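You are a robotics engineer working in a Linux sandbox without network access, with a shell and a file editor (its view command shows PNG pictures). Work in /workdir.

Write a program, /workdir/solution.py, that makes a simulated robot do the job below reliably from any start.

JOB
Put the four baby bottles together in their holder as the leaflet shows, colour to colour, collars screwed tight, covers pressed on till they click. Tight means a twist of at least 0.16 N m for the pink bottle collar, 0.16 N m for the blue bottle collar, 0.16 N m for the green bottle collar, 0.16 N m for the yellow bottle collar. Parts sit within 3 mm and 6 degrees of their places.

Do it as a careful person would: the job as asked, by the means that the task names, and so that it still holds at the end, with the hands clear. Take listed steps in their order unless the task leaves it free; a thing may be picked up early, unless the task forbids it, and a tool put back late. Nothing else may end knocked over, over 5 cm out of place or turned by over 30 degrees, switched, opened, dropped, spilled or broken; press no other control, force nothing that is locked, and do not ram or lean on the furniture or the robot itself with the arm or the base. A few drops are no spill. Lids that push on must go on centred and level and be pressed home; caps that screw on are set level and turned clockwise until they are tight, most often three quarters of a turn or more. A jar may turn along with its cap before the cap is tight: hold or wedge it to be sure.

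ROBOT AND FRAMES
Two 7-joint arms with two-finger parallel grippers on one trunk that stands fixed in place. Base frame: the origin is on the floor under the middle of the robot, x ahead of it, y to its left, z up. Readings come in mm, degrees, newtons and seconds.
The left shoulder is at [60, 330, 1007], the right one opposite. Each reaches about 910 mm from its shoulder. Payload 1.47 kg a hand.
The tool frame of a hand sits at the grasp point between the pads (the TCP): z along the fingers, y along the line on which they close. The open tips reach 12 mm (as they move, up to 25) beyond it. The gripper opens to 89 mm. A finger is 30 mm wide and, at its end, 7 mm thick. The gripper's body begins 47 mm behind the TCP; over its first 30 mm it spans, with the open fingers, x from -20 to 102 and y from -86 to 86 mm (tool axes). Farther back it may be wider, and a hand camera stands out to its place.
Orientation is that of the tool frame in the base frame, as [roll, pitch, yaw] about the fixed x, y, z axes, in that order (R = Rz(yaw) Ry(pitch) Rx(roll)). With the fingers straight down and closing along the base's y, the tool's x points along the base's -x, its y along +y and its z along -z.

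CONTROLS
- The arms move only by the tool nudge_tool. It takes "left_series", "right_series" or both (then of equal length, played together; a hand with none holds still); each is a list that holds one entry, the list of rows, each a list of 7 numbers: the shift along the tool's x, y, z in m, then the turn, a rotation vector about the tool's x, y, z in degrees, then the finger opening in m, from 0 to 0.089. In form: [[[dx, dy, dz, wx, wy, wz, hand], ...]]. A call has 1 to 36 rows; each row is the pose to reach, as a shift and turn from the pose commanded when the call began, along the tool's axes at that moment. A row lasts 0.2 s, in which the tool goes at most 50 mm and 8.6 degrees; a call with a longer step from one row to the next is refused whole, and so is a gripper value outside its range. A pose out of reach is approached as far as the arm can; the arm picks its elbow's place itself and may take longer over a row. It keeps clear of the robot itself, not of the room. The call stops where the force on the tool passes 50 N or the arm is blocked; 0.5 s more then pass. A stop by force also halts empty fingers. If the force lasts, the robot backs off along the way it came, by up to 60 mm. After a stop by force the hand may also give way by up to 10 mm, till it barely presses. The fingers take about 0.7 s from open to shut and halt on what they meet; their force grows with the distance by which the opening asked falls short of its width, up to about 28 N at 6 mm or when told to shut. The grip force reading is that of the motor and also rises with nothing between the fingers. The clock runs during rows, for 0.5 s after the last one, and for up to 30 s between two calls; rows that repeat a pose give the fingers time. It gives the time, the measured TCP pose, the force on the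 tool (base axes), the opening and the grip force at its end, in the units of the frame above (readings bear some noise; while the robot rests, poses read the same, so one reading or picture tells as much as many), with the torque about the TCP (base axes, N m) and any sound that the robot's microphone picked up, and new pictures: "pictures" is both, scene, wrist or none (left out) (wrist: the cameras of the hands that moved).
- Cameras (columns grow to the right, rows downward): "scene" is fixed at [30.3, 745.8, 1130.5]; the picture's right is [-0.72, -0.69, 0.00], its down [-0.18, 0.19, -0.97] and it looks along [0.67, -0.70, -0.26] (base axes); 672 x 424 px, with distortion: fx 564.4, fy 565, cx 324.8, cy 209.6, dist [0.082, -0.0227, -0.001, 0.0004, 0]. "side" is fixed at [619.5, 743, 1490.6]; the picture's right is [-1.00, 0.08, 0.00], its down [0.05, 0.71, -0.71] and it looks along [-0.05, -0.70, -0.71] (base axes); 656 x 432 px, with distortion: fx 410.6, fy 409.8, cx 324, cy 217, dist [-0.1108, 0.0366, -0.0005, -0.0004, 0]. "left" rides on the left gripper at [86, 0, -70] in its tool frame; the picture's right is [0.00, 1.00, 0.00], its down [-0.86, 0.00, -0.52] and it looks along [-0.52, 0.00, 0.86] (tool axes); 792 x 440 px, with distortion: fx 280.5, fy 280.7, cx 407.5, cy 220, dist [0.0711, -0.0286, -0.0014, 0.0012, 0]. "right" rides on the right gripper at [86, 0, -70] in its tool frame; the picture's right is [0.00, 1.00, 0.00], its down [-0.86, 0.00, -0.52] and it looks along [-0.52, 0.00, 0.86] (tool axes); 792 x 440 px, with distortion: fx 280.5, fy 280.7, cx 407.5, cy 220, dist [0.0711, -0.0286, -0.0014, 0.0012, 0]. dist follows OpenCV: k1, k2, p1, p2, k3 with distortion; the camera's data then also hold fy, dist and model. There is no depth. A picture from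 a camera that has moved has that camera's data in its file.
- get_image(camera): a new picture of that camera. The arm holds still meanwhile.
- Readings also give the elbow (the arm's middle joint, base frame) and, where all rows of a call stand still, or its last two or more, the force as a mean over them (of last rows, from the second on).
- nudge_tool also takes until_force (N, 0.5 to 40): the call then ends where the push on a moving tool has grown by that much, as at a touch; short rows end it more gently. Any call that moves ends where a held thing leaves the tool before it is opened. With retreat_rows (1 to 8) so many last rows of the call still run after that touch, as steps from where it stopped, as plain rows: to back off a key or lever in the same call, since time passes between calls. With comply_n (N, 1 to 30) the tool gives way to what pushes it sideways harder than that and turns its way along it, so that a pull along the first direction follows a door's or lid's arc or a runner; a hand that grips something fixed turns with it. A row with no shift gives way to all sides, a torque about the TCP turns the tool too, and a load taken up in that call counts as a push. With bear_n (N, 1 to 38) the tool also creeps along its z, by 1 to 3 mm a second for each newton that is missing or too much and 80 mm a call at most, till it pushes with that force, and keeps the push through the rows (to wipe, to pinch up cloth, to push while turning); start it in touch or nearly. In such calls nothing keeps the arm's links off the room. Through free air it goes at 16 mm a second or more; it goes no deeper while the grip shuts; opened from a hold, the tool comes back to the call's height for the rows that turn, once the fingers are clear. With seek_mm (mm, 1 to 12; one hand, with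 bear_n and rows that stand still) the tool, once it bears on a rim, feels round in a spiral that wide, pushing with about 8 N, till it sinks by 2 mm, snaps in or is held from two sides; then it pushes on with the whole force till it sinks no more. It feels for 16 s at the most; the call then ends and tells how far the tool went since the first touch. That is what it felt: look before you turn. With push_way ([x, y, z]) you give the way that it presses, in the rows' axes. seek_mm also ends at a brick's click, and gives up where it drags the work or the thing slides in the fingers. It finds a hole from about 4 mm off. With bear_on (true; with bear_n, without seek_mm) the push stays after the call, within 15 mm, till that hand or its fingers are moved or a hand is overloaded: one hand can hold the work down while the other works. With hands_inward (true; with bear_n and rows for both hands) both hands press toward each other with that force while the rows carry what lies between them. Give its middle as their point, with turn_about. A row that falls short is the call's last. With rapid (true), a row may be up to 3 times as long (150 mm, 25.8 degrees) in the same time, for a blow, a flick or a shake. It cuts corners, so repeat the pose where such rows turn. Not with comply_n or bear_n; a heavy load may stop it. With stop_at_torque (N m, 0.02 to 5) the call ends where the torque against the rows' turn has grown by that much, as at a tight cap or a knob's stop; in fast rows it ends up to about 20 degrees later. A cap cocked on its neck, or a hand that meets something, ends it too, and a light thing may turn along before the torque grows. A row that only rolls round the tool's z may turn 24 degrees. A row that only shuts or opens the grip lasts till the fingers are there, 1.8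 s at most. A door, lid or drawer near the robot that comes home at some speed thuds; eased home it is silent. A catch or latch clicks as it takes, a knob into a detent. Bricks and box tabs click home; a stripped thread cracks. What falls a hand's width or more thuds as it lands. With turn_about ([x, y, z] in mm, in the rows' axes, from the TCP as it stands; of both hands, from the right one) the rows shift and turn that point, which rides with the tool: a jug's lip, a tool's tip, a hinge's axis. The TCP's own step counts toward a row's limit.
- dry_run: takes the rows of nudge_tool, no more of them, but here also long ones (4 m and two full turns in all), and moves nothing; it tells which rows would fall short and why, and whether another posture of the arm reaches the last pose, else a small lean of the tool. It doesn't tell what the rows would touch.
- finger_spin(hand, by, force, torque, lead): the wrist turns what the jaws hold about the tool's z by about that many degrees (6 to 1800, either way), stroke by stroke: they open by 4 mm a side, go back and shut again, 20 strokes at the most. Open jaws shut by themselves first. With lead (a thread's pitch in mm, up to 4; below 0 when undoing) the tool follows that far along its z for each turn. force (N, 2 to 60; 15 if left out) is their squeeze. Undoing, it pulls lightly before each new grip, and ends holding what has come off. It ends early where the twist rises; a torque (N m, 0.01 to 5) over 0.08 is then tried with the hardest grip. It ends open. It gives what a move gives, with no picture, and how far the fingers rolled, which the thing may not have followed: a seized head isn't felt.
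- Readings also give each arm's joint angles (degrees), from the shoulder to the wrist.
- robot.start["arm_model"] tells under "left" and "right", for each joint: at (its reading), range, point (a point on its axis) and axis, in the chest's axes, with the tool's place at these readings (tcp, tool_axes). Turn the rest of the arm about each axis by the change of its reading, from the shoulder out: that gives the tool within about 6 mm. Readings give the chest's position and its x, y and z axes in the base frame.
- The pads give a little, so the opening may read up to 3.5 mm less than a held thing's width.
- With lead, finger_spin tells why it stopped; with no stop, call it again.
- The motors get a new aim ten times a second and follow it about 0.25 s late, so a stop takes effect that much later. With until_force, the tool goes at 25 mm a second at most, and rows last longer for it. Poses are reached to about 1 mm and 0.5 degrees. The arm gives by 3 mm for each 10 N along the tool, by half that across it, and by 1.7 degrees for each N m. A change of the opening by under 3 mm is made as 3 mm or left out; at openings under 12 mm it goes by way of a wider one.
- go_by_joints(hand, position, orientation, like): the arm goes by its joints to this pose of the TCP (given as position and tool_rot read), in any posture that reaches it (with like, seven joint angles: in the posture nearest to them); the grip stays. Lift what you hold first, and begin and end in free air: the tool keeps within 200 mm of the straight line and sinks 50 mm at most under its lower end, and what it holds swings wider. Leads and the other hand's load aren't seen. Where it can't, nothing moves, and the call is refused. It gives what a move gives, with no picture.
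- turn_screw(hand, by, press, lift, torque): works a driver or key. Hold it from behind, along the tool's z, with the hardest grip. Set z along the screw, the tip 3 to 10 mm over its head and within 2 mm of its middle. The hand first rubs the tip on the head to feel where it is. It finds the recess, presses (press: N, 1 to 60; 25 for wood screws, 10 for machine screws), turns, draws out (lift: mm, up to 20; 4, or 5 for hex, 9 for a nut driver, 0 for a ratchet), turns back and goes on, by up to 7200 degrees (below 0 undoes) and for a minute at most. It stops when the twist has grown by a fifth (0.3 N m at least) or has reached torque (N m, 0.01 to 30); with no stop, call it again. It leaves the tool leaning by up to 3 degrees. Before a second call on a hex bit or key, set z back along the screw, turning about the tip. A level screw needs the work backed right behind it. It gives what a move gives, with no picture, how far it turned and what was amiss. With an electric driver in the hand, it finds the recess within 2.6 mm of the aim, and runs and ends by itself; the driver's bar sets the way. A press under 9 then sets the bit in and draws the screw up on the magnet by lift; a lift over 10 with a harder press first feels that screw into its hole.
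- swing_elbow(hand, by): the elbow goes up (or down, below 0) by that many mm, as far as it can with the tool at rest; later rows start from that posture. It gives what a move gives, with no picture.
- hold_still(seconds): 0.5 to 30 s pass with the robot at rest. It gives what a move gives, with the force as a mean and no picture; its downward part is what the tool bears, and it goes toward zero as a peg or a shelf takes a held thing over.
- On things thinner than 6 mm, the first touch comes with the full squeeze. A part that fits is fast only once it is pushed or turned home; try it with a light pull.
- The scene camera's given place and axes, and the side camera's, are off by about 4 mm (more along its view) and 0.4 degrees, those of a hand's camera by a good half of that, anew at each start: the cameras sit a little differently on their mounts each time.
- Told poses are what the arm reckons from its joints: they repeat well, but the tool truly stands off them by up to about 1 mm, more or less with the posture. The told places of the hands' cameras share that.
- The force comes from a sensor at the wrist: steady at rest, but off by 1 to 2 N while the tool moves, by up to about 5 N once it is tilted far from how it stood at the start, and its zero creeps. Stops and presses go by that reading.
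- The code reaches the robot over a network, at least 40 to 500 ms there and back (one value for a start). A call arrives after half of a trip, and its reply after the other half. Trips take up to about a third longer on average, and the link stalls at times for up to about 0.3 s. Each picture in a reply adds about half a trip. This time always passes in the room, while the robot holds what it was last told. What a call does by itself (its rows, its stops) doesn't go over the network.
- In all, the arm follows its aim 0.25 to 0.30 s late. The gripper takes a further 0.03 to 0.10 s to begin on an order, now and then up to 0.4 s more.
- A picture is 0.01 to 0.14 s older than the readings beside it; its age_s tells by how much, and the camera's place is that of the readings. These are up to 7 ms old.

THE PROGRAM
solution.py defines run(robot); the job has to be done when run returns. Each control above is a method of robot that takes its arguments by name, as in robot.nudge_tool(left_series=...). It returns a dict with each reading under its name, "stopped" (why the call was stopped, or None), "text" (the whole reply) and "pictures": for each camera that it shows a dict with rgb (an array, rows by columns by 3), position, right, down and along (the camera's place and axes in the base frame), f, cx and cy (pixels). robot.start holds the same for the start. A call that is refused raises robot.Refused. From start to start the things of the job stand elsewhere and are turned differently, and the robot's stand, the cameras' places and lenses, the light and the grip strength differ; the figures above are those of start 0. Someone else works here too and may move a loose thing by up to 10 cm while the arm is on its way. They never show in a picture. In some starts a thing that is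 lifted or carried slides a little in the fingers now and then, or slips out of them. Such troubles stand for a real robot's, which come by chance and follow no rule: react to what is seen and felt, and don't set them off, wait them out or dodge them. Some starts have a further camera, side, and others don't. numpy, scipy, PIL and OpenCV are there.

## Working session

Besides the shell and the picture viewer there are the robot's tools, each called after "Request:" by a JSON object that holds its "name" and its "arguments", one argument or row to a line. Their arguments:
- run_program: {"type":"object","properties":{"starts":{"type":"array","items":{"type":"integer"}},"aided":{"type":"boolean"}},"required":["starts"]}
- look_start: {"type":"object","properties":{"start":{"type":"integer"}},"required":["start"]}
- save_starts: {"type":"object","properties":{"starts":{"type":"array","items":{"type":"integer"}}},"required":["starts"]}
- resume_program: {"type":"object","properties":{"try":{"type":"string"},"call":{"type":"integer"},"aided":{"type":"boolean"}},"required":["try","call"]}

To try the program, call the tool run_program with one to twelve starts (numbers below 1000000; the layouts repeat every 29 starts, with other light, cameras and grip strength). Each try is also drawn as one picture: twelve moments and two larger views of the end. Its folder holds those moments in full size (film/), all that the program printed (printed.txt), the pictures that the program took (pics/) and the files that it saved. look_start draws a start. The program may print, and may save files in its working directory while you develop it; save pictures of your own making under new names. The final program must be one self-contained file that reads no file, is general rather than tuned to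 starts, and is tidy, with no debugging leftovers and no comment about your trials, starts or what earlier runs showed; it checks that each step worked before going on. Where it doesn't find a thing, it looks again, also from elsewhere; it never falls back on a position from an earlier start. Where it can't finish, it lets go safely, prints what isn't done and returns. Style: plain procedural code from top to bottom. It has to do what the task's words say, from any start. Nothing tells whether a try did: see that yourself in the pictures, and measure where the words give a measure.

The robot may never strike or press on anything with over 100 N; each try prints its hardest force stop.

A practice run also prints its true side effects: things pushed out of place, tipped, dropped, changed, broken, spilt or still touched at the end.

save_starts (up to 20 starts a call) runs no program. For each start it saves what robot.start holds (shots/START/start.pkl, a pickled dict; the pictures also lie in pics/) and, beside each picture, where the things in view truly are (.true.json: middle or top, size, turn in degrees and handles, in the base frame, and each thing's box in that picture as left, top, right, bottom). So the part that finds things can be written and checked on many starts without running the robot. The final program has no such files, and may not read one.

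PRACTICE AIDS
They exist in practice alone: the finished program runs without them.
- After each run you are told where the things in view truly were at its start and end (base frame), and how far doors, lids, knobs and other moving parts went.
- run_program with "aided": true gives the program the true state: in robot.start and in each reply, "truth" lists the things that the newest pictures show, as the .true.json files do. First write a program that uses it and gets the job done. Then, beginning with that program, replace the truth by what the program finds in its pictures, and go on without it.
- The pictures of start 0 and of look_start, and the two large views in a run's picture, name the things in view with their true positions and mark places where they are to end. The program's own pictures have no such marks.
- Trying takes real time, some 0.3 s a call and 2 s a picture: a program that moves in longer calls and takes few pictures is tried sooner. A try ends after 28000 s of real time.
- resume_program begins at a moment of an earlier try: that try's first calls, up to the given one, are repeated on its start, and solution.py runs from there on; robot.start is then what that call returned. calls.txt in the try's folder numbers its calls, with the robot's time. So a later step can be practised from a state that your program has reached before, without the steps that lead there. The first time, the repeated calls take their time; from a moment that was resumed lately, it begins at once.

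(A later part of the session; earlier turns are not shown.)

Request:
{"name": "run_program", "arguments": {
  "starts": [75,76,77,78,79,80,81,82,83,84]
}}

```text
start 75: the program ran to its end; ended at 1411 s after 663 calls; force stops 1, the hardest at 50 N; side effects: none; picture: runs/037_start75/film.png
truly, at the start (base frame, mm): pink baby bottle middle [721.0, 321.0, 789.0], turned -99.0 degrees; vent tube middle [790.0, -144.0, 784.0], turned -125.0 degrees; bottle teat middle [646.0, 221.0, 760.0], turned -83.0 degrees; blue baby bottle middle [613.0, 423.0, 789.0], turned -83.0 degrees; vent tube middle [752.0, -197.0, 784.0], turned -125.0 degrees; bottle teat middle [679.0, 146.0, 760.0], turned -72.0 degrees; green baby bottle middle [586.0, 338.0, 789.0], turned -124.0 degrees; vent tube middle [844.0, -182.0, 784.0], turned -125.0 degrees; bottle teat middle [635.0, 62.0, 760.0], turned -82.0 degrees; yellow baby bottle middle [697.0, 396.0, 789.0], turned -93.0 degrees; vent tube middle [805.0, -236.0, 784.0], turned -125.0 degrees; bottle teat middle [643.0, -6.0, 760.0], turned -87.0 degrees; pink bottle collar middle [572.0, 70.0, 752.0], turned -101.0 degrees; pink teat cover middle [656.0, -127.0, 762.0], turned -73.0 degrees; blue bottle collar middle [571.0, 235.0, 752.0], turned -94.0 degrees; blue teat cover middle [565.0, -124.0, 762.0], turned -85.0 degrees
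truly, at the end (base frame, mm): pink baby bottle middle [752.0, 221.0, 794.0], turned 145.0 degrees; vent tube middle [752.0, 221.0, 818.0], turned 167.0 degrees; bottle teat middle [752.0, 221.0, 868.0], turned -179.0 degrees; blue baby bottle middle [751.0, 145.0, 794.0], turned 141.0 degrees; vent tube middle [752.0, 67.0, 818.0], turned 156.0 degrees; bottle teat middle [750.0, 145.0, 868.0], turned -172.0 degrees; green baby bottle middle [751.0, 67.0, 794.0], turned 116.0 degrees; vent tube middle [750.0, 145.0, 818.0], turned 158.0 degrees; bottle teat middle [752.0, 67.0, 868.0], turned -177.0 degrees; yellow baby bottle middle [751.0, -11.0, 794.0], turned 57.0 degrees; vent tube middle [751.0, -10.0, 818.0], turned 72.0 degrees; bottle teat middle [751.0, -10.0, 868.0], turned 86.0 degrees; pink bottle collar middle [752.0, 221.0, 845.0], turned -66.0 degrees; pink teat cover middle [752.0, 221.0, 873.0], turned -45.0 degrees; blue bottle collar middle [751.0, 145.0, 845.0], turned -83.0 degrees; blue teat cover middle [751.0, 145.0, 873.0], turned -59.0 degrees
All four bottles are put together.

start 76: the program ran to its end; ended at 1304 s after 614 calls; force stops 0; side effects: none; picture: runs/037_start76/film.png
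truly, at the start (base frame, mm): pink baby bottle middle [739.0, 291.0, 789.0], turned -108.0 degrees; vent tube middle [739.0, -142.0, 784.0], turned -77.0 degrees; bottle teat middle [656.0, 252.0, 760.0], turned -109.0 degrees; blue baby bottle middle [577.0, 406.0, 789.0], turned -57.0 degrees; vent tube middle [753.0, -206.0, 784.0], turned -77.0 degrees; bottle teat middle [648.0, 123.0, 760.0], turned -65.0 degrees; green baby bottle middle [566.0, 296.0, 789.0], turned -67.0 degrees; vent tube middle [803.0, -127.0, 784.0], turned -77.0 degrees; bottle teat middle [666.0, 183.0, 760.0], turned -104.0 degrees; yellow baby bottle middle [780.0, 408.0, 789.0], turned -90.0 degrees; vent tube middle [818.0, -191.0, 784.0], turned -77.0 degrees; bottle teat middle [660.0, -10.0, 760.0], turned -105.0 degrees; pink bottle collar middle [576.0, 70.0, 752.0], turned -106.0 degrees; pink teat cover middle [652.0, -120.0, 762.0], turned -88.0 degrees; blue bottle collar middle [588.0, 220.0, 752.0], turned -83.0 degrees; blue teat cover middle [553.0, -133.0, 762.0], turned -92.0 degrees
truly, at the end (base frame, mm): pink baby bottle middle [750.0, 222.0, 794.0], turned 142.0 degrees; vent tube middle [749.0, 222.0, 818.0], turned -140.0 degrees; bottle teat middle [751.0, 142.0, 868.0], turned 146.0 degrees; blue baby bottle middle [751.0, 143.0, 794.0], turned 170.0 degrees; vent tube middle [751.0, -12.0, 818.0], turned -157.0 degrees; bottle teat middle [750.0, 67.0, 868.0], turned -166.0 degrees; green baby bottle middle [750.0, 67.0, 794.0], turned 166.0 degrees; vent tube middle [750.0, 142.0, 818.0], turned -154.0 degrees; bottle teat middle [749.0, 221.0, 868.0], turned 170.0 degrees; yellow baby bottle middle [751.0, -11.0, 794.0], turned 147.0 degrees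; vent tube middle [750.0, 67.0, 818.0], turned -156.0 degrees; bottle teat middle [751.0, -12.0, 868.0], turned 158.0 degrees; pink bottle collar middle [750.0, 222.0, 845.0], turned -67.0 degrees; pink teat cover middle [750.0, 222.0, 873.0], turned -59.0 degrees; blue bottle collar middle [751.0, 143.0, 845.0], turned -71.0 degrees; blue teat cover middle [751.0, 143.0, 873.0], turned -62.0 degrees
All four bottles are put together.

start 77: the program ran to its end; ended at 1458 s after 610 calls; force stops 0; side effects: none; picture: runs/037_start77/film.png
truly, at the start (base frame, mm): pink baby bottle middle [740.0, 291.0, 789.0], turned -89.0 degrees; vent tube middle [747.0, -171.0, 784.0], turned -65.0 degrees; bottle teat middle [676.0, 253.0, 760.0], turned -109.0 degrees; blue baby bottle middle [550.0, 423.0, 789.0], turned -97.0 degrees; vent tube middle [774.0, -231.0, 784.0], turned -65.0 degrees; bottle teat middle [675.0, 165.0, 760.0], turned -75.0 degrees; green baby bottle middle [583.0, 338.0, 789.0], turned -102.0 degrees; vent tube middle [807.0, -143.0, 784.0], turned -65.0 degrees; bottle teat middle [620.0, 52.0, 760.0], turned -74.0 degrees; yellow baby bottle middle [680.0, 374.0, 789.0], turned -113.0 degrees; vent tube middle [834.0, -203.0, 784.0], turned -65.0 degrees; bottle teat middle [680.0, 73.0, 760.0], turned -66.0 degrees; pink bottle collar middle [559.0, 54.0, 752.0], turned -91.0 degrees; pink teat cover middle [644.0, -100.0, 762.0], turned -70.0 degrees; blue bottle collar middle [561.0, 226.0, 752.0], turned -116.0 degrees; blue teat cover middle [571.0, -91.0, 762.0], turned -85.0 degrees
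truly, at the end (base frame, mm): pink baby bottle middle [751.0, 222.0, 794.0], turned 145.0 degrees; vent tube middle [751.0, 222.0, 818.0], turned -145.0 degrees; bottle teat middle [751.0, 222.0, 868.0], turned 141.0 degrees; blue baby bottle middle [751.0, 145.0, 794.0], turned 146.0 degrees; vent tube middle [750.0, -12.0, 818.0], turned -148.0 degrees; bottle teat middle [750.0, 68.0, 868.0], turned 177.0 degrees; green baby bottle middle [750.0, 67.0, 794.0], turned 122.0 degrees; vent tube middle [751.0, 145.0, 818.0], turned -137.0 degrees; bottle teat middle [750.0, -12.0, 868.0], turned 176.0 degrees; yellow baby bottle middle [750.0, -11.0, 794.0], turned 120.0 degrees; vent tube middle [751.0, 67.0, 818.0], turned -146.0 degrees; bottle teat middle [751.0, 145.0, 868.0], turned -169.0 degrees; pink bottle collar middle [751.0, 222.0, 845.0], turned -63.0 degrees; pink teat cover middle [751.0, 222.0, 873.0], turned -43.0 degrees; blue bottle collar middle [751.0, 145.0, 845.0], turned -101.0 degrees; blue teat cover middle [751.0, 145.0, 873.0], turned -60.0 degrees
All four bottles are put together.

start 78: the program ran to its end; ended at 1396 s after 622 calls; force stops 0; side effects: none; picture: runs/037_start78/film.png
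truly, at the start (base frame, mm): pink baby bottle middle [718.0, 310.0, 789.0], turned -63.0 degrees; vent tube middle [735.0, -176.0, 784.0], turned -65.0 degrees; bottle teat middle [628.0, 212.0, 760.0], turned -91.0 degrees; blue baby bottle middle [611.0, 402.0, 789.0], turned -80.0 degrees; vent tube middle [763.0, -236.0, 784.0], turned -65.0 degrees; bottle teat middle [663.0, 155.0, 760.0], turned -93.0 degrees; green baby bottle middle [613.0, 319.0, 789.0], turned -104.0 degrees; vent tube middle [795.0, -148.0, 784.0], turned -65.0 degrees; bottle teat middle [650.0, 78.0, 760.0], turned -83.0 degrees; yellow baby bottle middle [722.0, 406.0, 789.0], turned -94.0 degrees; vent tube middle [823.0, -208.0, 784.0], turned -65.0 degrees; bottle teat middle [731.0, -73.0, 760.0], turned -109.0 degrees; pink bottle collar middle [580.0, 56.0, 752.0], turned -79.0 degrees; pink teat cover middle [663.0, -123.0, 762.0], turned -89.0 degrees; blue bottle collar middle [560.0, 211.0, 752.0], turned -78.0 degrees; blue teat cover middle [560.0, -129.0, 762.0], turned -101.0 degrees
truly, at the end (base frame, mm): pink baby bottle middle [752.0, 222.0, 794.0], turned -171.0 degrees; vent tube middle [752.0, 222.0, 818.0], turned -124.0 degrees; bottle teat middle [752.0, 222.0, 868.0], turned -177.0 degrees; blue baby bottle middle [752.0, 145.0, 794.0], turned 143.0 degrees; vent tube middle [752.0, -11.0, 818.0], turned -154.0 degrees; bottle teat middle [752.0, 145.0, 868.0], turned 169.0 degrees; green baby bottle middle [751.0, 67.0, 794.0], turned 62.0 degrees; vent tube middle [752.0, 145.0, 818.0], turned -143.0 degrees; bottle teat middle [751.0, 67.0, 868.0], turned 104.0 degrees; yellow baby bottle middle [752.0, -11.0, 794.0], turned 127.0 degrees; vent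 tube middle [751.0, 67.0, 818.0], turned 141.0 degrees; bottle teat middle [752.0, -11.0, 868.0], turned 87.0 degrees; pink bottle collar middle [752.0, 222.0, 845.0], turned -36.0 degrees; pink teat cover middle [752.0, 222.0, 873.0], turned -60.0 degrees; blue bottle collar middle [752.0, 145.0, 845.0], turned -69.0 degrees; blue teat cover middle [752.0, 145.0, 873.0], turned -73.0 degrees
All four bottles are put together.

start 79: the program ran to its end; ended at 1399 s after 658 calls; force stops 0; side effects: none; picture: runs/037_start79/film.png
truly, at the start (base frame, mm): pink baby bottle middle [769.0, 317.0, 789.0], turned -73.0 degrees; vent tube middle [787.0, -150.0, 784.0], turned -118.0 degrees; bottle teat middle [636.0, 208.0, 760.0], turned -91.0 degrees; blue baby bottle middle [612.0, 422.0, 789.0], turned -99.0 degrees; vent tube middle [756.0, -209.0, 784.0], turned -118.0 degrees; bottle teat middle [648.0, 125.0, 760.0], turned -114.0 degrees; green baby bottle middle [574.0, 299.0, 789.0], turned -64.0 degrees; vent tube middle [845.0, -181.0, 784.0], turned -118.0 degrees; bottle teat middle [679.0, 59.0, 760.0], turned -82.0 degrees; yellow baby bottle middle [755.0, 411.0, 789.0], turned -110.0 degrees; vent tube middle [815.0, -240.0, 784.0], turned -118.0 degrees; bottle teat middle [654.0, -40.0, 760.0], turned -92.0 degrees; pink bottle collar middle [585.0, 73.0, 752.0], turned -90.0 degrees; pink teat cover middle [675.0, -111.0, 762.0], turned -81.0 degrees; blue bottle collar middle [681.0, 311.0, 752.0], turned -94.0 degrees; blue teat cover middle [594.0, -120.0, 762.0], turned -79.0 degrees
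truly, at the end (base frame, mm): pink baby bottle middle [751.0, 222.0, 794.0], turned -177.0 degrees; vent tube middle [750.0, 222.0, 818.0], turned -175.0 degrees; bottle teat middle [750.0, 222.0, 868.0], turned -171.0 degrees; blue baby bottle middle [752.0, 145.0, 794.0], turned 51.0 degrees; vent tube middle [751.0, -11.0, 818.0], turned 77.0 degrees; bottle teat middle [751.0, 145.0, 868.0], turned 74.0 degrees; green baby bottle middle [752.0, 66.0, 794.0], turned 94.0 degrees; vent tube middle [751.0, 66.0, 818.0], turned 89.0 degrees; bottle teat middle [751.0, -10.0, 868.0], turned 94.0 degrees; yellow baby bottle middle [752.0, -11.0, 794.0], turned 44.0 degrees; vent tube middle [751.0, 145.0, 818.0], turned 98.0 degrees; bottle teat middle [752.0, 66.0, 868.0], turned 106.0 degrees; pink bottle collar middle [751.0, 222.0, 845.0], turned -44.0 degrees; pink teat cover middle [751.0, 222.0, 873.0], turned -54.0 degrees; blue bottle collar middle [752.0, 145.0, 845.0], turned -164.0 degrees; blue teat cover middle [752.0, 145.0, 873.0], turned -56.0 degrees
All four bottles are put together.

start 80: the program ran to its end; ended at 1467 s after 624 calls; force stops 0; side effects: none; picture: runs/037_start80/film.png
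truly, at the start (base frame, mm): pink baby bottle middle [687.0, 315.0, 789.0], turned -108.0 degrees; vent tube middle [741.0, -142.0, 784.0], turned -100.0 degrees; bottle teat middle [662.0, 233.0, 760.0], turned -88.0 degrees; blue baby bottle middle [556.0, 392.0, 789.0], turned -85.0 degrees; vent tube middle [729.0, -207.0, 784.0], turned -100.0 degrees; bottle teat middle [671.0, 170.0, 760.0], turned -121.0 degrees; green baby bottle middle [579.0, 303.0, 789.0], turned -107.0 degrees; vent tube middle [806.0, -154.0, 784.0], turned -100.0 degrees; bottle teat middle [681.0, 69.0, 760.0], turned -82.0 degrees; yellow baby bottle middle [733.0, 410.0, 789.0], turned -101.0 degrees; vent tube middle [794.0, -219.0, 784.0], turned -100.0 degrees; bottle teat middle [670.0, -14.0, 760.0], turned -72.0 degrees; pink bottle collar middle [552.0, 73.0, 752.0], turned -91.0 degrees; pink teat cover middle [657.0, -130.0, 762.0], turned -102.0 degrees; blue bottle collar middle [587.0, 213.0, 752.0], turned -78.0 degrees; blue teat cover middle [583.0, -125.0, 762.0], turned -91.0 degrees
truly, at the end (base frame, mm): pink baby bottle middle [751.0, 221.0, 794.0], turned 137.0 degrees; vent tube middle [751.0, 221.0, 818.0], turned -168.0 degrees; bottle teat middle [751.0, 66.0, 868.0], turned 160.0 degrees; blue baby bottle middle [750.0, 143.0, 794.0], turned 141.0 degrees; vent tube middle [751.0, 66.0, 818.0], turned -178.0 degrees; bottle teat middle [751.0, 221.0, 868.0], turned 149.0 degrees; green baby bottle middle [751.0, 66.0, 794.0], turned 141.0 degrees; vent tube middle [750.0, 143.0, 818.0], turned -178.0 degrees; bottle teat middle [750.0, 142.0, 868.0], turned 171.0 degrees; yellow baby bottle middle [752.0, -11.0, 794.0], turned 55.0 degrees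; vent tube middle [751.0, -11.0, 818.0], turned 103.0 degrees; bottle teat middle [751.0, -11.0, 868.0], turned 109.0 degrees; pink bottle collar middle [751.0, 221.0, 845.0], turned -37.0 degrees; pink teat cover middle [751.0, 221.0, 873.0], turned -74.0 degrees; blue bottle collar middle [750.0, 143.0, 845.0], turned -66.0 degrees; blue teat cover middle [750.0, 143.0, 873.0], turned -63.0 degrees
All four bottles are put together.

start 81: the program ran to its end; ended at 1392 s after 614 calls; force stops 0; side effects: none; picture: runs/037_start81/film.png
truly, at the start (base frame, mm): pink baby bottle middle [745.0, 291.0, 789.0], turned -128.0 degrees; vent tube middle [724.0, -116.0, 784.0], turned -80.0 degrees; bottle teat middle [652.0, 200.0, 760.0], turned -74.0 degrees; blue baby bottle middle [567.0, 399.0, 789.0], turned -81.0 degrees; vent tube middle [735.0, -181.0, 784.0], turned -80.0 degrees; bottle teat middle [681.0, 128.0, 760.0], turned -111.0 degrees; green baby bottle middle [640.0, 315.0, 789.0], turned -87.0 degrees; vent tube middle [789.0, -105.0, 784.0], turned -80.0 degrees; bottle teat middle [649.0, 42.0, 760.0], turned -94.0 degrees; yellow baby bottle middle [786.0, 382.0, 789.0], turned -103.0 degrees; vent tube middle [800.0, -170.0, 784.0], turned -80.0 degrees; bottle teat middle [665.0, -36.0, 760.0], turned -100.0 degrees; pink bottle collar middle [574.0, 61.0, 752.0], turned -119.0 degrees; pink teat cover middle [643.0, -129.0, 762.0], turned -87.0 degrees; blue bottle collar middle [549.0, 246.0, 752.0], turned -102.0 degrees; blue teat cover middle [560.0, -103.0, 762.0], turned -87.0 degrees
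truly, at the end (base frame, mm): pink baby bottle middle [752.0, 221.0, 794.0], turned 115.0 degrees; vent tube middle [752.0, 221.0, 818.0], turned -152.0 degrees; bottle teat middle [751.0, 221.0, 868.0], turned -171.0 degrees; blue baby bottle middle [751.0, 144.0, 794.0], turned 143.0 degrees; vent tube middle [752.0, -13.0, 818.0], turned -164.0 degrees; bottle teat middle [751.0, 67.0, 868.0], turned 136.0 degrees; green baby bottle middle [752.0, 67.0, 794.0], turned 162.0 degrees; vent tube middle [750.0, 144.0, 818.0], turned -163.0 degrees; bottle teat middle [750.0, 144.0, 868.0], turned 176.0 degrees; yellow baby bottle middle [752.0, -12.0, 794.0], turned 132.0 degrees; vent tube middle [752.0, 67.0, 818.0], turned -155.0 degrees; bottle teat middle [752.0, -12.0, 868.0], turned 168.0 degrees; pink bottle collar middle [752.0, 221.0, 845.0], turned -88.0 degrees; pink teat cover middle [752.0, 221.0, 873.0], turned -57.0 degrees; blue bottle collar middle [751.0, 144.0, 845.0], turned -96.0 degrees; blue teat cover middle [751.0, 144.0, 873.0], turned -60.0 degrees
All four bottles are put together.

start 82: the program ran to its end; ended at 1470 s after 648 calls; force stops 0; side effects: none; picture: runs/037_start82/film.png
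truly, at the start (base frame, mm): pink baby bottle middle [748.0, 302.0, 789.0], turned -121.0 degrees; vent tube middle [721.0, -166.0, 784.0], turned -69.0 degrees; bottle teat middle [670.0, 225.0, 760.0], turned -72.0 degrees; blue baby bottle middle [590.0, 410.0, 789.0], turned -88.0 degrees; vent tube middle [745.0, -228.0, 784.0], turned -69.0 degrees; bottle teat middle [628.0, 160.0, 760.0], turned -87.0 degrees; green baby bottle middle [632.0, 329.0, 789.0], turned -86.0 degrees; vent tube middle [783.0, -142.0, 784.0], turned -69.0 degrees; bottle teat middle [658.0, 68.0, 760.0], turned -105.0 degrees; yellow baby bottle middle [739.0, 414.0, 789.0], turned -86.0 degrees; vent tube middle [806.0, -204.0, 784.0], turned -69.0 degrees; bottle teat middle [665.0, -58.0, 760.0], turned -100.0 degrees; pink bottle collar middle [577.0, 54.0, 752.0], turned -97.0 degrees; pink teat cover middle [647.0, -128.0, 762.0], turned -90.0 degrees; blue bottle collar middle [586.0, 228.0, 752.0], turned -93.0 degrees; blue teat cover middle [548.0, -102.0, 762.0], turned -96.0 degrees
truly, at the end (base frame, mm): pink baby bottle middle [751.0, 222.0, 794.0], turned 123.0 degrees; vent tube middle [750.0, 222.0, 818.0], turned -137.0 degrees; bottle teat middle [752.0, 65.0, 868.0], turned 103.0 degrees; blue baby bottle middle [751.0, 143.0, 794.0], turned 143.0 degrees; vent tube middle [750.0, -13.0, 818.0], turned 134.0 degrees; bottle teat middle [751.0, 222.0, 868.0], turned -176.0 degrees; green baby bottle middle [752.0, 65.0, 794.0], turned 79.0 degrees; vent tube middle [751.0, 143.0, 818.0], turned -140.0 degrees; bottle teat middle [750.0, -13.0, 868.0], turned 77.0 degrees; yellow baby bottle middle [750.0, -13.0, 794.0], turned 65.0 degrees; vent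 tube middle [751.0, 65.0, 818.0], turned 138.0 degrees; bottle teat middle [751.0, 143.0, 868.0], turned -175.0 degrees; pink bottle collar middle [751.0, 222.0, 845.0], turned -59.0 degrees; pink teat cover middle [751.0, 222.0, 873.0], turned -60.0 degrees; blue bottle collar middle [751.0, 143.0, 845.0], turned -73.0 degrees; blue teat cover middle [751.0, 143.0, 873.0], turned -69.0 degrees
All four bottles are put together.

start 83: the program ran to its end; ended at 1329 s after 611 calls; force stops 0; side effects: none; picture: runs/037_start83/film.png
truly, at the start (base frame, mm): pink baby bottle middle [744.0, 297.0, 789.0], turned -120.0 degrees; vent tube middle [730.0, -79.0, 784.0], turned -89.0 degrees; bottle teat middle [674.0, 197.0, 760.0], turned -91.0 degrees; blue baby bottle middle [615.0, 402.0, 789.0], turned -75.0 degrees; vent tube middle [732.0, -145.0, 784.0], turned -89.0 degrees; bottle teat middle [627.0, 124.0, 760.0], turned -81.0 degrees; green baby bottle middle [607.0, 302.0, 789.0], turned -104.0 degrees; vent tube middle [796.0, -77.0, 784.0], turned -89.0 degrees; bottle teat middle [662.0, 46.0, 760.0], turned -110.0 degrees; yellow baby bottle middle [778.0, 389.0, 789.0], turned -103.0 degrees; vent tube middle [798.0, -143.0, 784.0], turned -89.0 degrees; bottle teat middle [658.0, -27.0, 760.0], turned -93.0 degrees; pink bottle collar middle [591.0, 54.0, 752.0], turned -90.0 degrees; pink teat cover middle [662.0, -89.0, 762.0], turned -91.0 degrees; blue bottle collar middle [564.0, 220.0, 752.0], turned -72.0 degrees; blue teat cover middle [564.0, -119.0, 762.0], turned -91.0 degrees
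truly, at the end (base frame, mm): pink baby bottle middle [751.0, 221.0, 794.0], turned 115.0 degrees; vent tube middle [751.0, 221.0, 818.0], turned -169.0 degrees; bottle teat middle [751.0, 145.0, 868.0], turned 164.0 degrees; blue baby bottle middle [751.0, 144.0, 794.0], turned 149.0 degrees; vent tube middle [751.0, 145.0, 818.0], turned -168.0 degrees; bottle teat middle [751.0, 221.0, 868.0], turned -172.0 degrees; green baby bottle middle [751.0, 65.0, 794.0], turned 150.0 degrees; vent tube middle [751.0, 64.0, 818.0], turned -165.0 degrees; bottle teat middle [751.0, 64.0, 868.0], turned 164.0 degrees; yellow baby bottle middle [752.0, -11.0, 794.0], turned 120.0 degrees; vent tube middle [752.0, -11.0, 818.0], turned -173.0 degrees; bottle teat middle [752.0, -12.0, 868.0], turned 179.0 degrees; pink bottle collar middle [751.0, 221.0, 845.0], turned -64.0 degrees; pink teat cover middle [751.0, 221.0, 873.0], turned -81.0 degrees; blue bottle collar middle [751.0, 144.0, 845.0], turned -65.0 degrees; blue teat cover middle [751.0, 144.0, 873.0], turned -63.0 degrees
All four bottles are put together.

start 84: the program ran to its end; ended at 1338 s after 624 calls; force stops 0; side effects: none; picture: runs/037_start84/film.png
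truly, at the start (base frame, mm): pink baby bottle middle [763.0, 326.0, 789.0], turned -118.0 degrees; vent tube middle [746.0, -162.0, 784.0], turned -94.0 degrees; bottle teat middle [664.0, 248.0, 760.0], turned -71.0 degrees; blue baby bottle middle [625.0, 413.0, 789.0], turned -77.0 degrees; vent tube middle [741.0, -228.0, 784.0], turned -94.0 degrees; bottle teat middle [670.0, 176.0, 760.0], turned -92.0 degrees; green baby bottle middle [596.0, 323.0, 789.0], turned -65.0 degrees; vent tube middle [812.0, -167.0, 784.0], turned -94.0 degrees; bottle teat middle [674.0, 118.0, 760.0], turned -97.0 degrees; yellow baby bottle middle [747.0, 421.0, 789.0], turned -89.0 degrees; vent tube middle [807.0, -232.0, 784.0], turned -94.0 degrees; bottle teat middle [640.0, 45.0, 760.0], turned -101.0 degrees; pink bottle collar middle [569.0, 62.0, 752.0], turned -96.0 degrees; pink teat cover middle [652.0, -88.0, 762.0], turned -111.0 degrees; blue bottle collar middle [575.0, 225.0, 752.0], turned -114.0 degrees; blue teat cover middle [556.0, -128.0, 762.0], turned -76.0 degrees
truly, at the end (base frame, mm): pink baby bottle middle [751.0, 223.0, 794.0], turned 136.0 degrees; vent tube middle [751.0, 223.0, 818.0], turned -166.0 degrees; bottle teat middle [751.0, 67.0, 868.0], turned -178.0 degrees; blue baby bottle middle [752.0, 145.0, 794.0], turned 149.0 degrees; vent tube middle [751.0, 67.0, 818.0], turned -167.0 degrees; bottle teat middle [751.0, 223.0, 868.0], turned 174.0 degrees; green baby bottle middle [751.0, 67.0, 794.0], turned -177.0 degrees; vent tube middle [751.0, 145.0, 818.0], turned -168.0 degrees; bottle teat middle [751.0, 145.0, 868.0], turned 169.0 degrees; yellow baby bottle middle [751.0, -12.0, 794.0], turned 159.0 degrees; vent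 tube middle [751.0, -12.0, 818.0], turned 173.0 degrees; bottle teat middle [751.0, -12.0, 868.0], turned 140.0 degrees; pink bottle collar middle [751.0, 223.0, 845.0], turned -59.0 degrees; pink teat cover middle [751.0, 223.0, 873.0], turned -84.0 degrees; blue bottle collar middle [752.0, 145.0, 845.0], turned -98.0 degrees; blue teat cover middle [752.0, 145.0, 873.0], turned -48.0 degrees
All four bottles are put together.
```

```bash
cd /workdir && cp solution.py tmp/final_037.py && ls runs/037_start75 runs/037_start75/film && ls runs/037_start75/pics | tail -6 && cat runs/037_start*/printed.txt && cat tmp/mont.py && cmp solution.py runs/037_start75/solution.py && echo same
```

```text
runs/037_start75:
calls.txt
film
film.png
pics
printed.txt
solution.py

runs/037_start75/film:
00_0s.png
01_42s.png
02_79s.png
03_165s.png
04_234s.png
05_341s.png
06_476s.png
07_657s.png
08_908s.png
09_1062s.png
10_1243s.png
11_1411s.png
708_right.json
708_right.png
711_right.json
711_right.png
717_right.json
717_right.png
All four bottles are put together.
All four bottles are put together.
All four bottles are put together.
All four bottles are put together.
All four bottles are put together.
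All four bottles are put together.
All four bottles are put together.
All four bottles are put together.
All four bottles are put together.
All four bottles are put together.
import sys, cv2, numpy as np
# mont.py out cols scale [crop l,t,r,b] files...
out, cols, sc = sys.argv[1], int(sys.argv[2]), float(sys.argv[3])
fs = sys.argv[4:]
crop=None
if ',' in fs[0] and not fs[0].endswith('png'):
    crop=list(map(int,fs[0].split(','))); fs=fs[1:]
ims=[]
for f in fs:
    a=cv2.imread(f)
    if crop: a=a[crop[1]:crop[3],crop[0]:crop[2]]
    a=cv2.resize(a,None,fx=sc,fy=sc,interpolation=cv2.INTER_CUBIC if sc>1 else cv2.INTER_AREA)
    cv2.putText(a,f.split('/')[-1][:-4],(3,12),0,0.45,(0,255,255),1)
    ims.append(a)
H=max(a.shape[0] for a in ims);W=max(a.shape[1] for a in ims)
rows=-(-len(ims)//cols)
o=np.zeros((rows*H,cols*W,3),np.uint8)
for i,a in enumerate(ims): o[i//cols*H:i//cols*H+a.shape[0],i%cols*W:i%cols*W+a.shape[1]]=a
cv2.imwrite(out,o)
same
```

View /workdir/runs/037_start75/film.png

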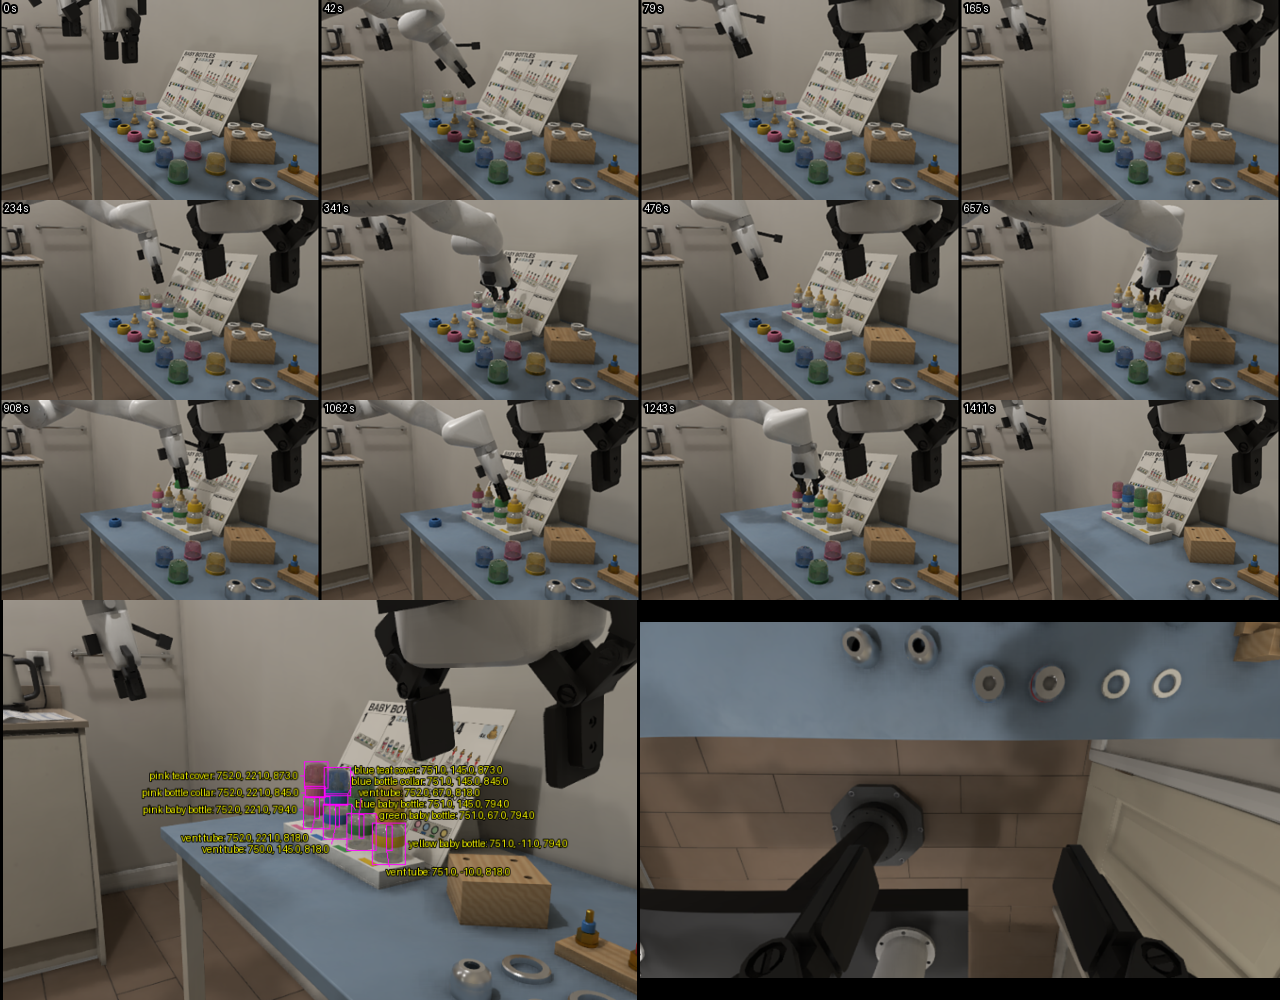

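```bash
cd /workdir && python - <<'E'
import cv2,glob,numpy as np
ims=[]
for s in range(75,85):
    f=sorted(glob.glob(f'runs/037_start{s}/film/11_*.png'))[0]
    a=cv2.imread(f); H,W=a.shape[:2]
    c=a[int(H*.34):int(H*.76),int(W*.42):int(W*.70)]
    c=cv2.resize(c,(380,360),interpolation=cv2.INTER_CUBIC)
    cv2.putText(c,str(s),(4,18),0,.6,(0,255,255),2); ims.append(c)
print(H,W)
cv2.imwrite('tmp/ends037.png',np.vstack([np.hstack(ims[:5]),np.hstack(ims[5:])]))
# last wrist picture of each try
ims=[]
for s in range(75,85):
    f=sorted(glob.glob(f'runs/037_start{s}/pics/*.png'),key=lambda p:int(p.split('/')[-1].split('_')[0]))[-1]
    a=cv2.imread(f); a=cv2.resize(a[:330,100:700],(500,275),interpolation=cv2.INTER_AREA); cv2.putText(a,str(s)+' '+f.split('/')[-1],(4,18),0,.5,(0,255,255),1); ims.append(a)
ims+= [np.zeros_like(ims[0])]*2
cv2.imwrite('tmp/lastwrist037.png',np.vstack([np.hstack(ims[i:i+3]) for i in (0,3,6,9)]))
E
```

```text
400 640
```

View /workdir/tmp/ends037.png

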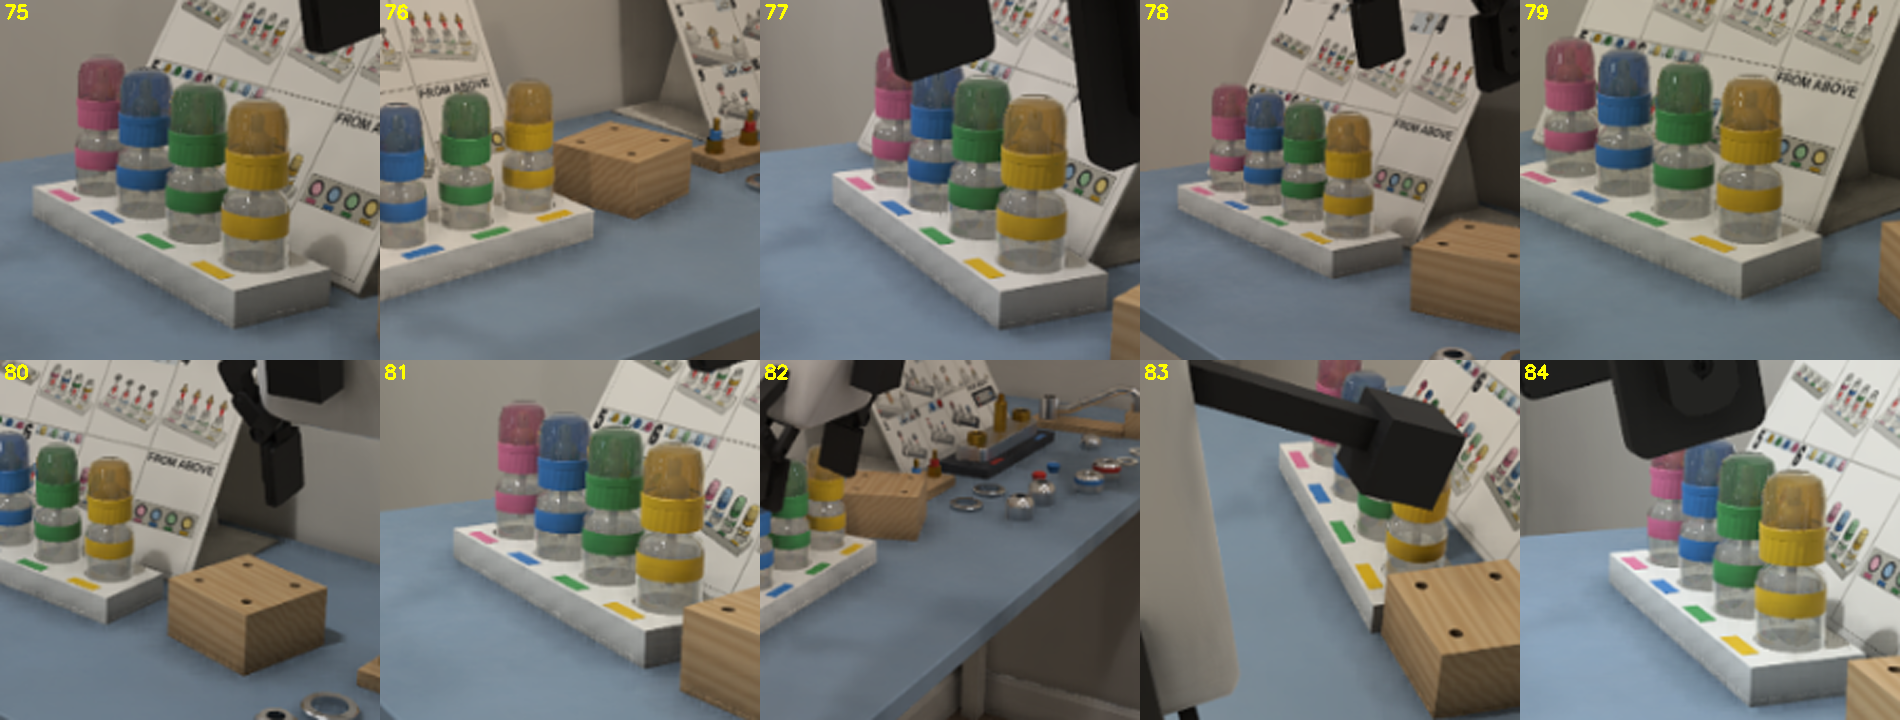

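View /workdir/tmp/lastwrist037.png

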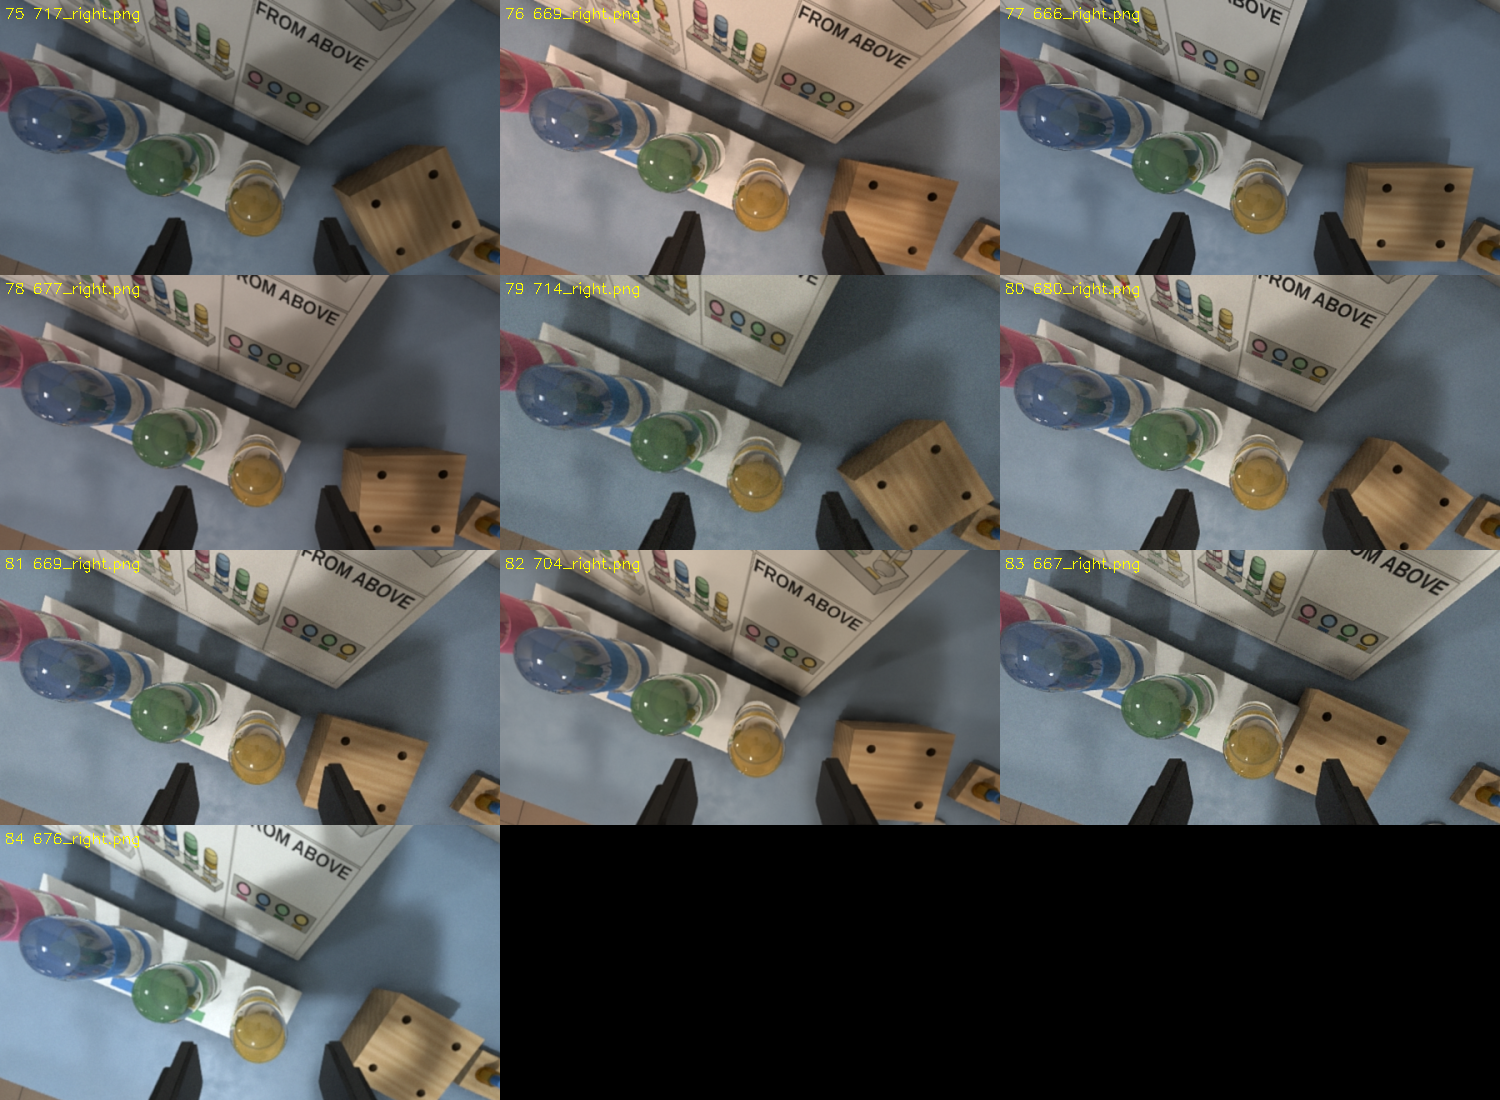

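```bash
cd /workdir && python - <<'E'
import glob,json,numpy as np
for s in range(75,85):
    fs=sorted(glob.glob(f'runs/037_start{s}/pics/*.json'),key=lambda p:int(p.split('/')[-1].split('_')[0]))
    ids=[int(f.split('/')[-1].split('_')[0]) for f in fs]
    hs=[f.split('_')[-1][0] for f in fs]
    # runs of consecutive-call pictures = surveys
    out=[];i=0
    while i<len(ids):
        j=i
        while j+1<len(ids) and ids[j+1]-ids[j]<=3 and (ids[j+1]-ids[j]<=2 or hs[j+1]!=hs[j]): j+=1
        if j-i>=6: out.append((ids[i],ids[j],j-i+1))
        i=j+1
    print(s,len(fs),out)
E
cat runs/037_start75/pics/717_right.json | head -c 600; echo; for s in 75 77 79 80 82; do echo $s; ls runs/037_start$s/pics/*.png | sed 's/.*\///; s/_left.png/l/; s/_right.png/r/; s/_scene.png/s/; s/_side.png/d/' | sort -n | tr '\n' ' '; echo; done
```

```text
75 118 [(25, 39, 9), (42, 54, 9)]
76 104 [(26, 39, 9)]
77 104 [(26, 39, 9)]
78 104 [(26, 39, 9)]
79 108 [(26, 39, 9)]
80 104 [(26, 39, 9)]
81 105 [(26, 39, 9)]
82 116 [(25, 39, 9)]
83 104 [(26, 39, 9)]
84 114 [(25, 39, 9), (69, 85, 11)]
{"position": [798.4, 13.7, 1060.3], "right": [0.4167, -0.909, 0.0014], "down": [-0.8924, -0.4088, 0.1912], "along": [-0.1732, -0.081, -0.9816], "f": 280.5, "cx": 407.5, "cy": 220.0, "fy": 280.7, "dist": [0.0711, -0.0286, -0.0014, 0.0012, 0], "model": "radial", "age_s": 0.043}
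75
000d 000l 000r 000s 004l 005l 007l 008l 015r 017r 018r 020r 025r 027r 028r 030r 033l 034l 036l 037l 039l 042l 043l 045l 046l 047l 050r 052r 053r 054r 058l 060l 064l 069l 070l 072l 076l 081l 082l 084l 088l 092l 094l 096l 099l 104l 106r 109r 112r 117r 119l 121l 125l 129l 132r 134r 137r 142r 143r 145r 148r 153r 154r 156r 159r 164r 165r 167r 170r 175r 177l 179l 182l 187l 188l 190l 193l 198l 199l 201l 204l 208l 209l 212l 215l 219l 334r 337l 339l 342l 348l 442l 443l 445l 448l 454l 555l 556l 558l 561l 565l 664l 665l 667l 670l 676l 678l 680l 683l 689l 690l 692l 695l 701l 705r 708r 711r 717r 
77
000d 000l 000r 000s 004l 005l 007l 008l 016r 017r 019r 020r 026r 027r 029r 030r 033l 035l 036l 038l 039l 042l 046l 051l 053l 055l 059l 064l 066l 068l 072l 077l 078l 081l 084l 089l 090l 093l 096l 101l 104r 106r 109r 114r 115r 118r 121r 126r 127r 129r 132r 137r 138r 140r 144r 148r 151l 153l 156l 161l 162l 164l 167l 172l 173l 175l 178l 183l 184l 186l 189l 194l 291l 292l 294l 298l 302l 399r 401l 403l 406l 412l 506l 507l 509l 512l 517l 610l 612l 614l 617l 624l 625l 627l 630l 636l 638l 640l 643l 649l 653r 655r 658r 666r 
79
000d 000l 000r 000s 004l 005l 007l 008l 016r 017r 019r 020r 026r 027r 029r 030r 033l 035l 036l 038l 039l 042l 048l 053l 054l 057l 060l 065l 066l 069l 073l 078l 079l 081l 085l 090l 092r 095r 098r 103r 106l 108l 111l 116l 118r 121r 124r 129r 130r 132r 135r 140r 141r 143r 147r 151r 154l 156l 159l 164l 165l 167l 170l 175l 176l 178l 181l 186l 187l 189l 192l 197l 198l 200l 203l 208l 317r 319l 322l 325l 331l 426l 427l 429l 432l 436l 542l 543l 545l 548l 552l 659l 660l 662l 666l 672l 673l 675l 678l 685l 686l 688l 691l 699l 703r 705r 708r 714r 
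80
000d 000l 000r 000s 004l 005l 007l 008l 016r 017r 019r 020r 026r 027r 029r 030r 033l 035l 036l 038l 039l 042l 048l 053l 054l 057l 061l 066l 067l 070l 073l 078l 079l 082l 085l 090l 091l 094l 097l 102l 105r 107r 110r 115r 116r 119r 122r 127r 128r 130r 133r 138r 139r 141r 145r 149r 151l 154l 157l 161l 163l 165l 168l 173l 174l 176l 179l 184l 185l 187l 190l 196l 294l 295l 297l 300l 306l 414r 416l 418l 421l 427l 521l 522l 524l 527l 531l 625l 626l 628l 631l 639l 640l 642l 645l 652l 653l 655l 658l 665l 669r 671r 674r 680r 
82
000d 000l 000r 000s 004l 005l 007l 008l 015r 017r 018r 020r 025r 027r 028r 030r 033l 034l 036l 037l 039l 042l 048l 053l 054l 057l 061l 066l 067l 070l 073l 078l 079l 082l 085l 090l 091l 094l 097l 102l 105r 107r 110r 115r 116r 119r 122r 127r 128r 130r 133r 138r 140l 143l 146l 150l 152l 154l 157l 162l 163l 165l 168l 173l 174l 176l 179l 184l 185l 187l 190l 195l 292l 293l 295l 298l 304l 412r 414l 417l 420l 421l 422l 423l 424l 425l 429r 430r 431r 432r 435l 437l 440l 444l 538l 539l 541l 544l 549l 654l 655l 657l 660l 666l 667l 669l 672l 678l 679l 682l 685l 691l 693r 695r 698r 704r 
```

```bash
cd /workdir && for s in 81 84; do echo $s; ls runs/037_start$s/pics/*.png | sed 's/.*\///; s/_left.png/l/; s/_right.png/r/; s/_scene.png/s/; s/_side.png/d/' | sort -n | tr '\n' ' '; echo; done
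P=runs/037_start
python tmp/mont.py tmp/ev037a.png 4 0.6 ${P}75/pics/036_left.png ${P}75/pics/042_left.png ${P}75/pics/045_left.png ${P}75/pics/058_left.png ${P}82/pics/293_left.png ${P}82/pics/414_left.png ${P}82/pics/417_left.png ${P}82/pics/420_left.png ${P}82/pics/424_left.png ${P}82/pics/435_left.png ${P}82/pics/437_left.png ${P}82/pics/440_left.png ${P}79/pics/090_left.png ${P}79/pics/103_right.png ${P}79/pics/108_left.png ${P}79/pics/116_left.png
```

```text
81
000d 000l 000r 000s 004l 005l 007l 008l 016r 017r 019r 020r 026r 027r 029r 030r 033l 035l 036l 038l 039l 042l 046l 051l 053l 055l 059l 064l 065l 068l 072l 077l 078l 080l 084l 089l 090l 092l 096l 101l 103r 105r 109r 114r 115r 117r 120r 125r 126r 128r 132r 136r 139l 141l 144l 149l 150l 152l 155l 160l 161l 163l 166l 171l 172l 174l 177l 182l 183l 185l 188l 193l 292r 295l 297l 300l 304l 310l 406l 407l 409l 412l 418l 512l 513l 515l 518l 522l 616l 617l 619l 622l 629l 630l 632l 635l 641l 642l 644l 647l 654l 658r 660r 663r 669r 
84
000d 000l 000r 000s 004l 005l 007l 008l 015r 017r 018r 020r 025r 027r 028r 030r 033l 034l 036l 037l 039l 042l 048l 053l 054l 057l 060l 065l 066l 069l 070l 071l 073l 074l 076r 078r 079r 080r 083l 085l 088l 093l 094l 096l 100l 105l 106l 108l 111l 116l 118r 121r 124r 129r 130r 132r 135r 140r 141r 143r 147r 151r 152r 154r 158r 162r 164l 167l 170l 174l 175l 178l 181l 185l 186l 188l 192l 196l 197l 199l 202l 207l 303l 304l 306l 310l 315l 412r 414l 416l 419l 423l 517l 518l 521l 524l 528l 622l 623l 625l 628l 634l 635l 637l 640l 646l 647l 650l 653l 660l 664r 666r 669r 676r 
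```

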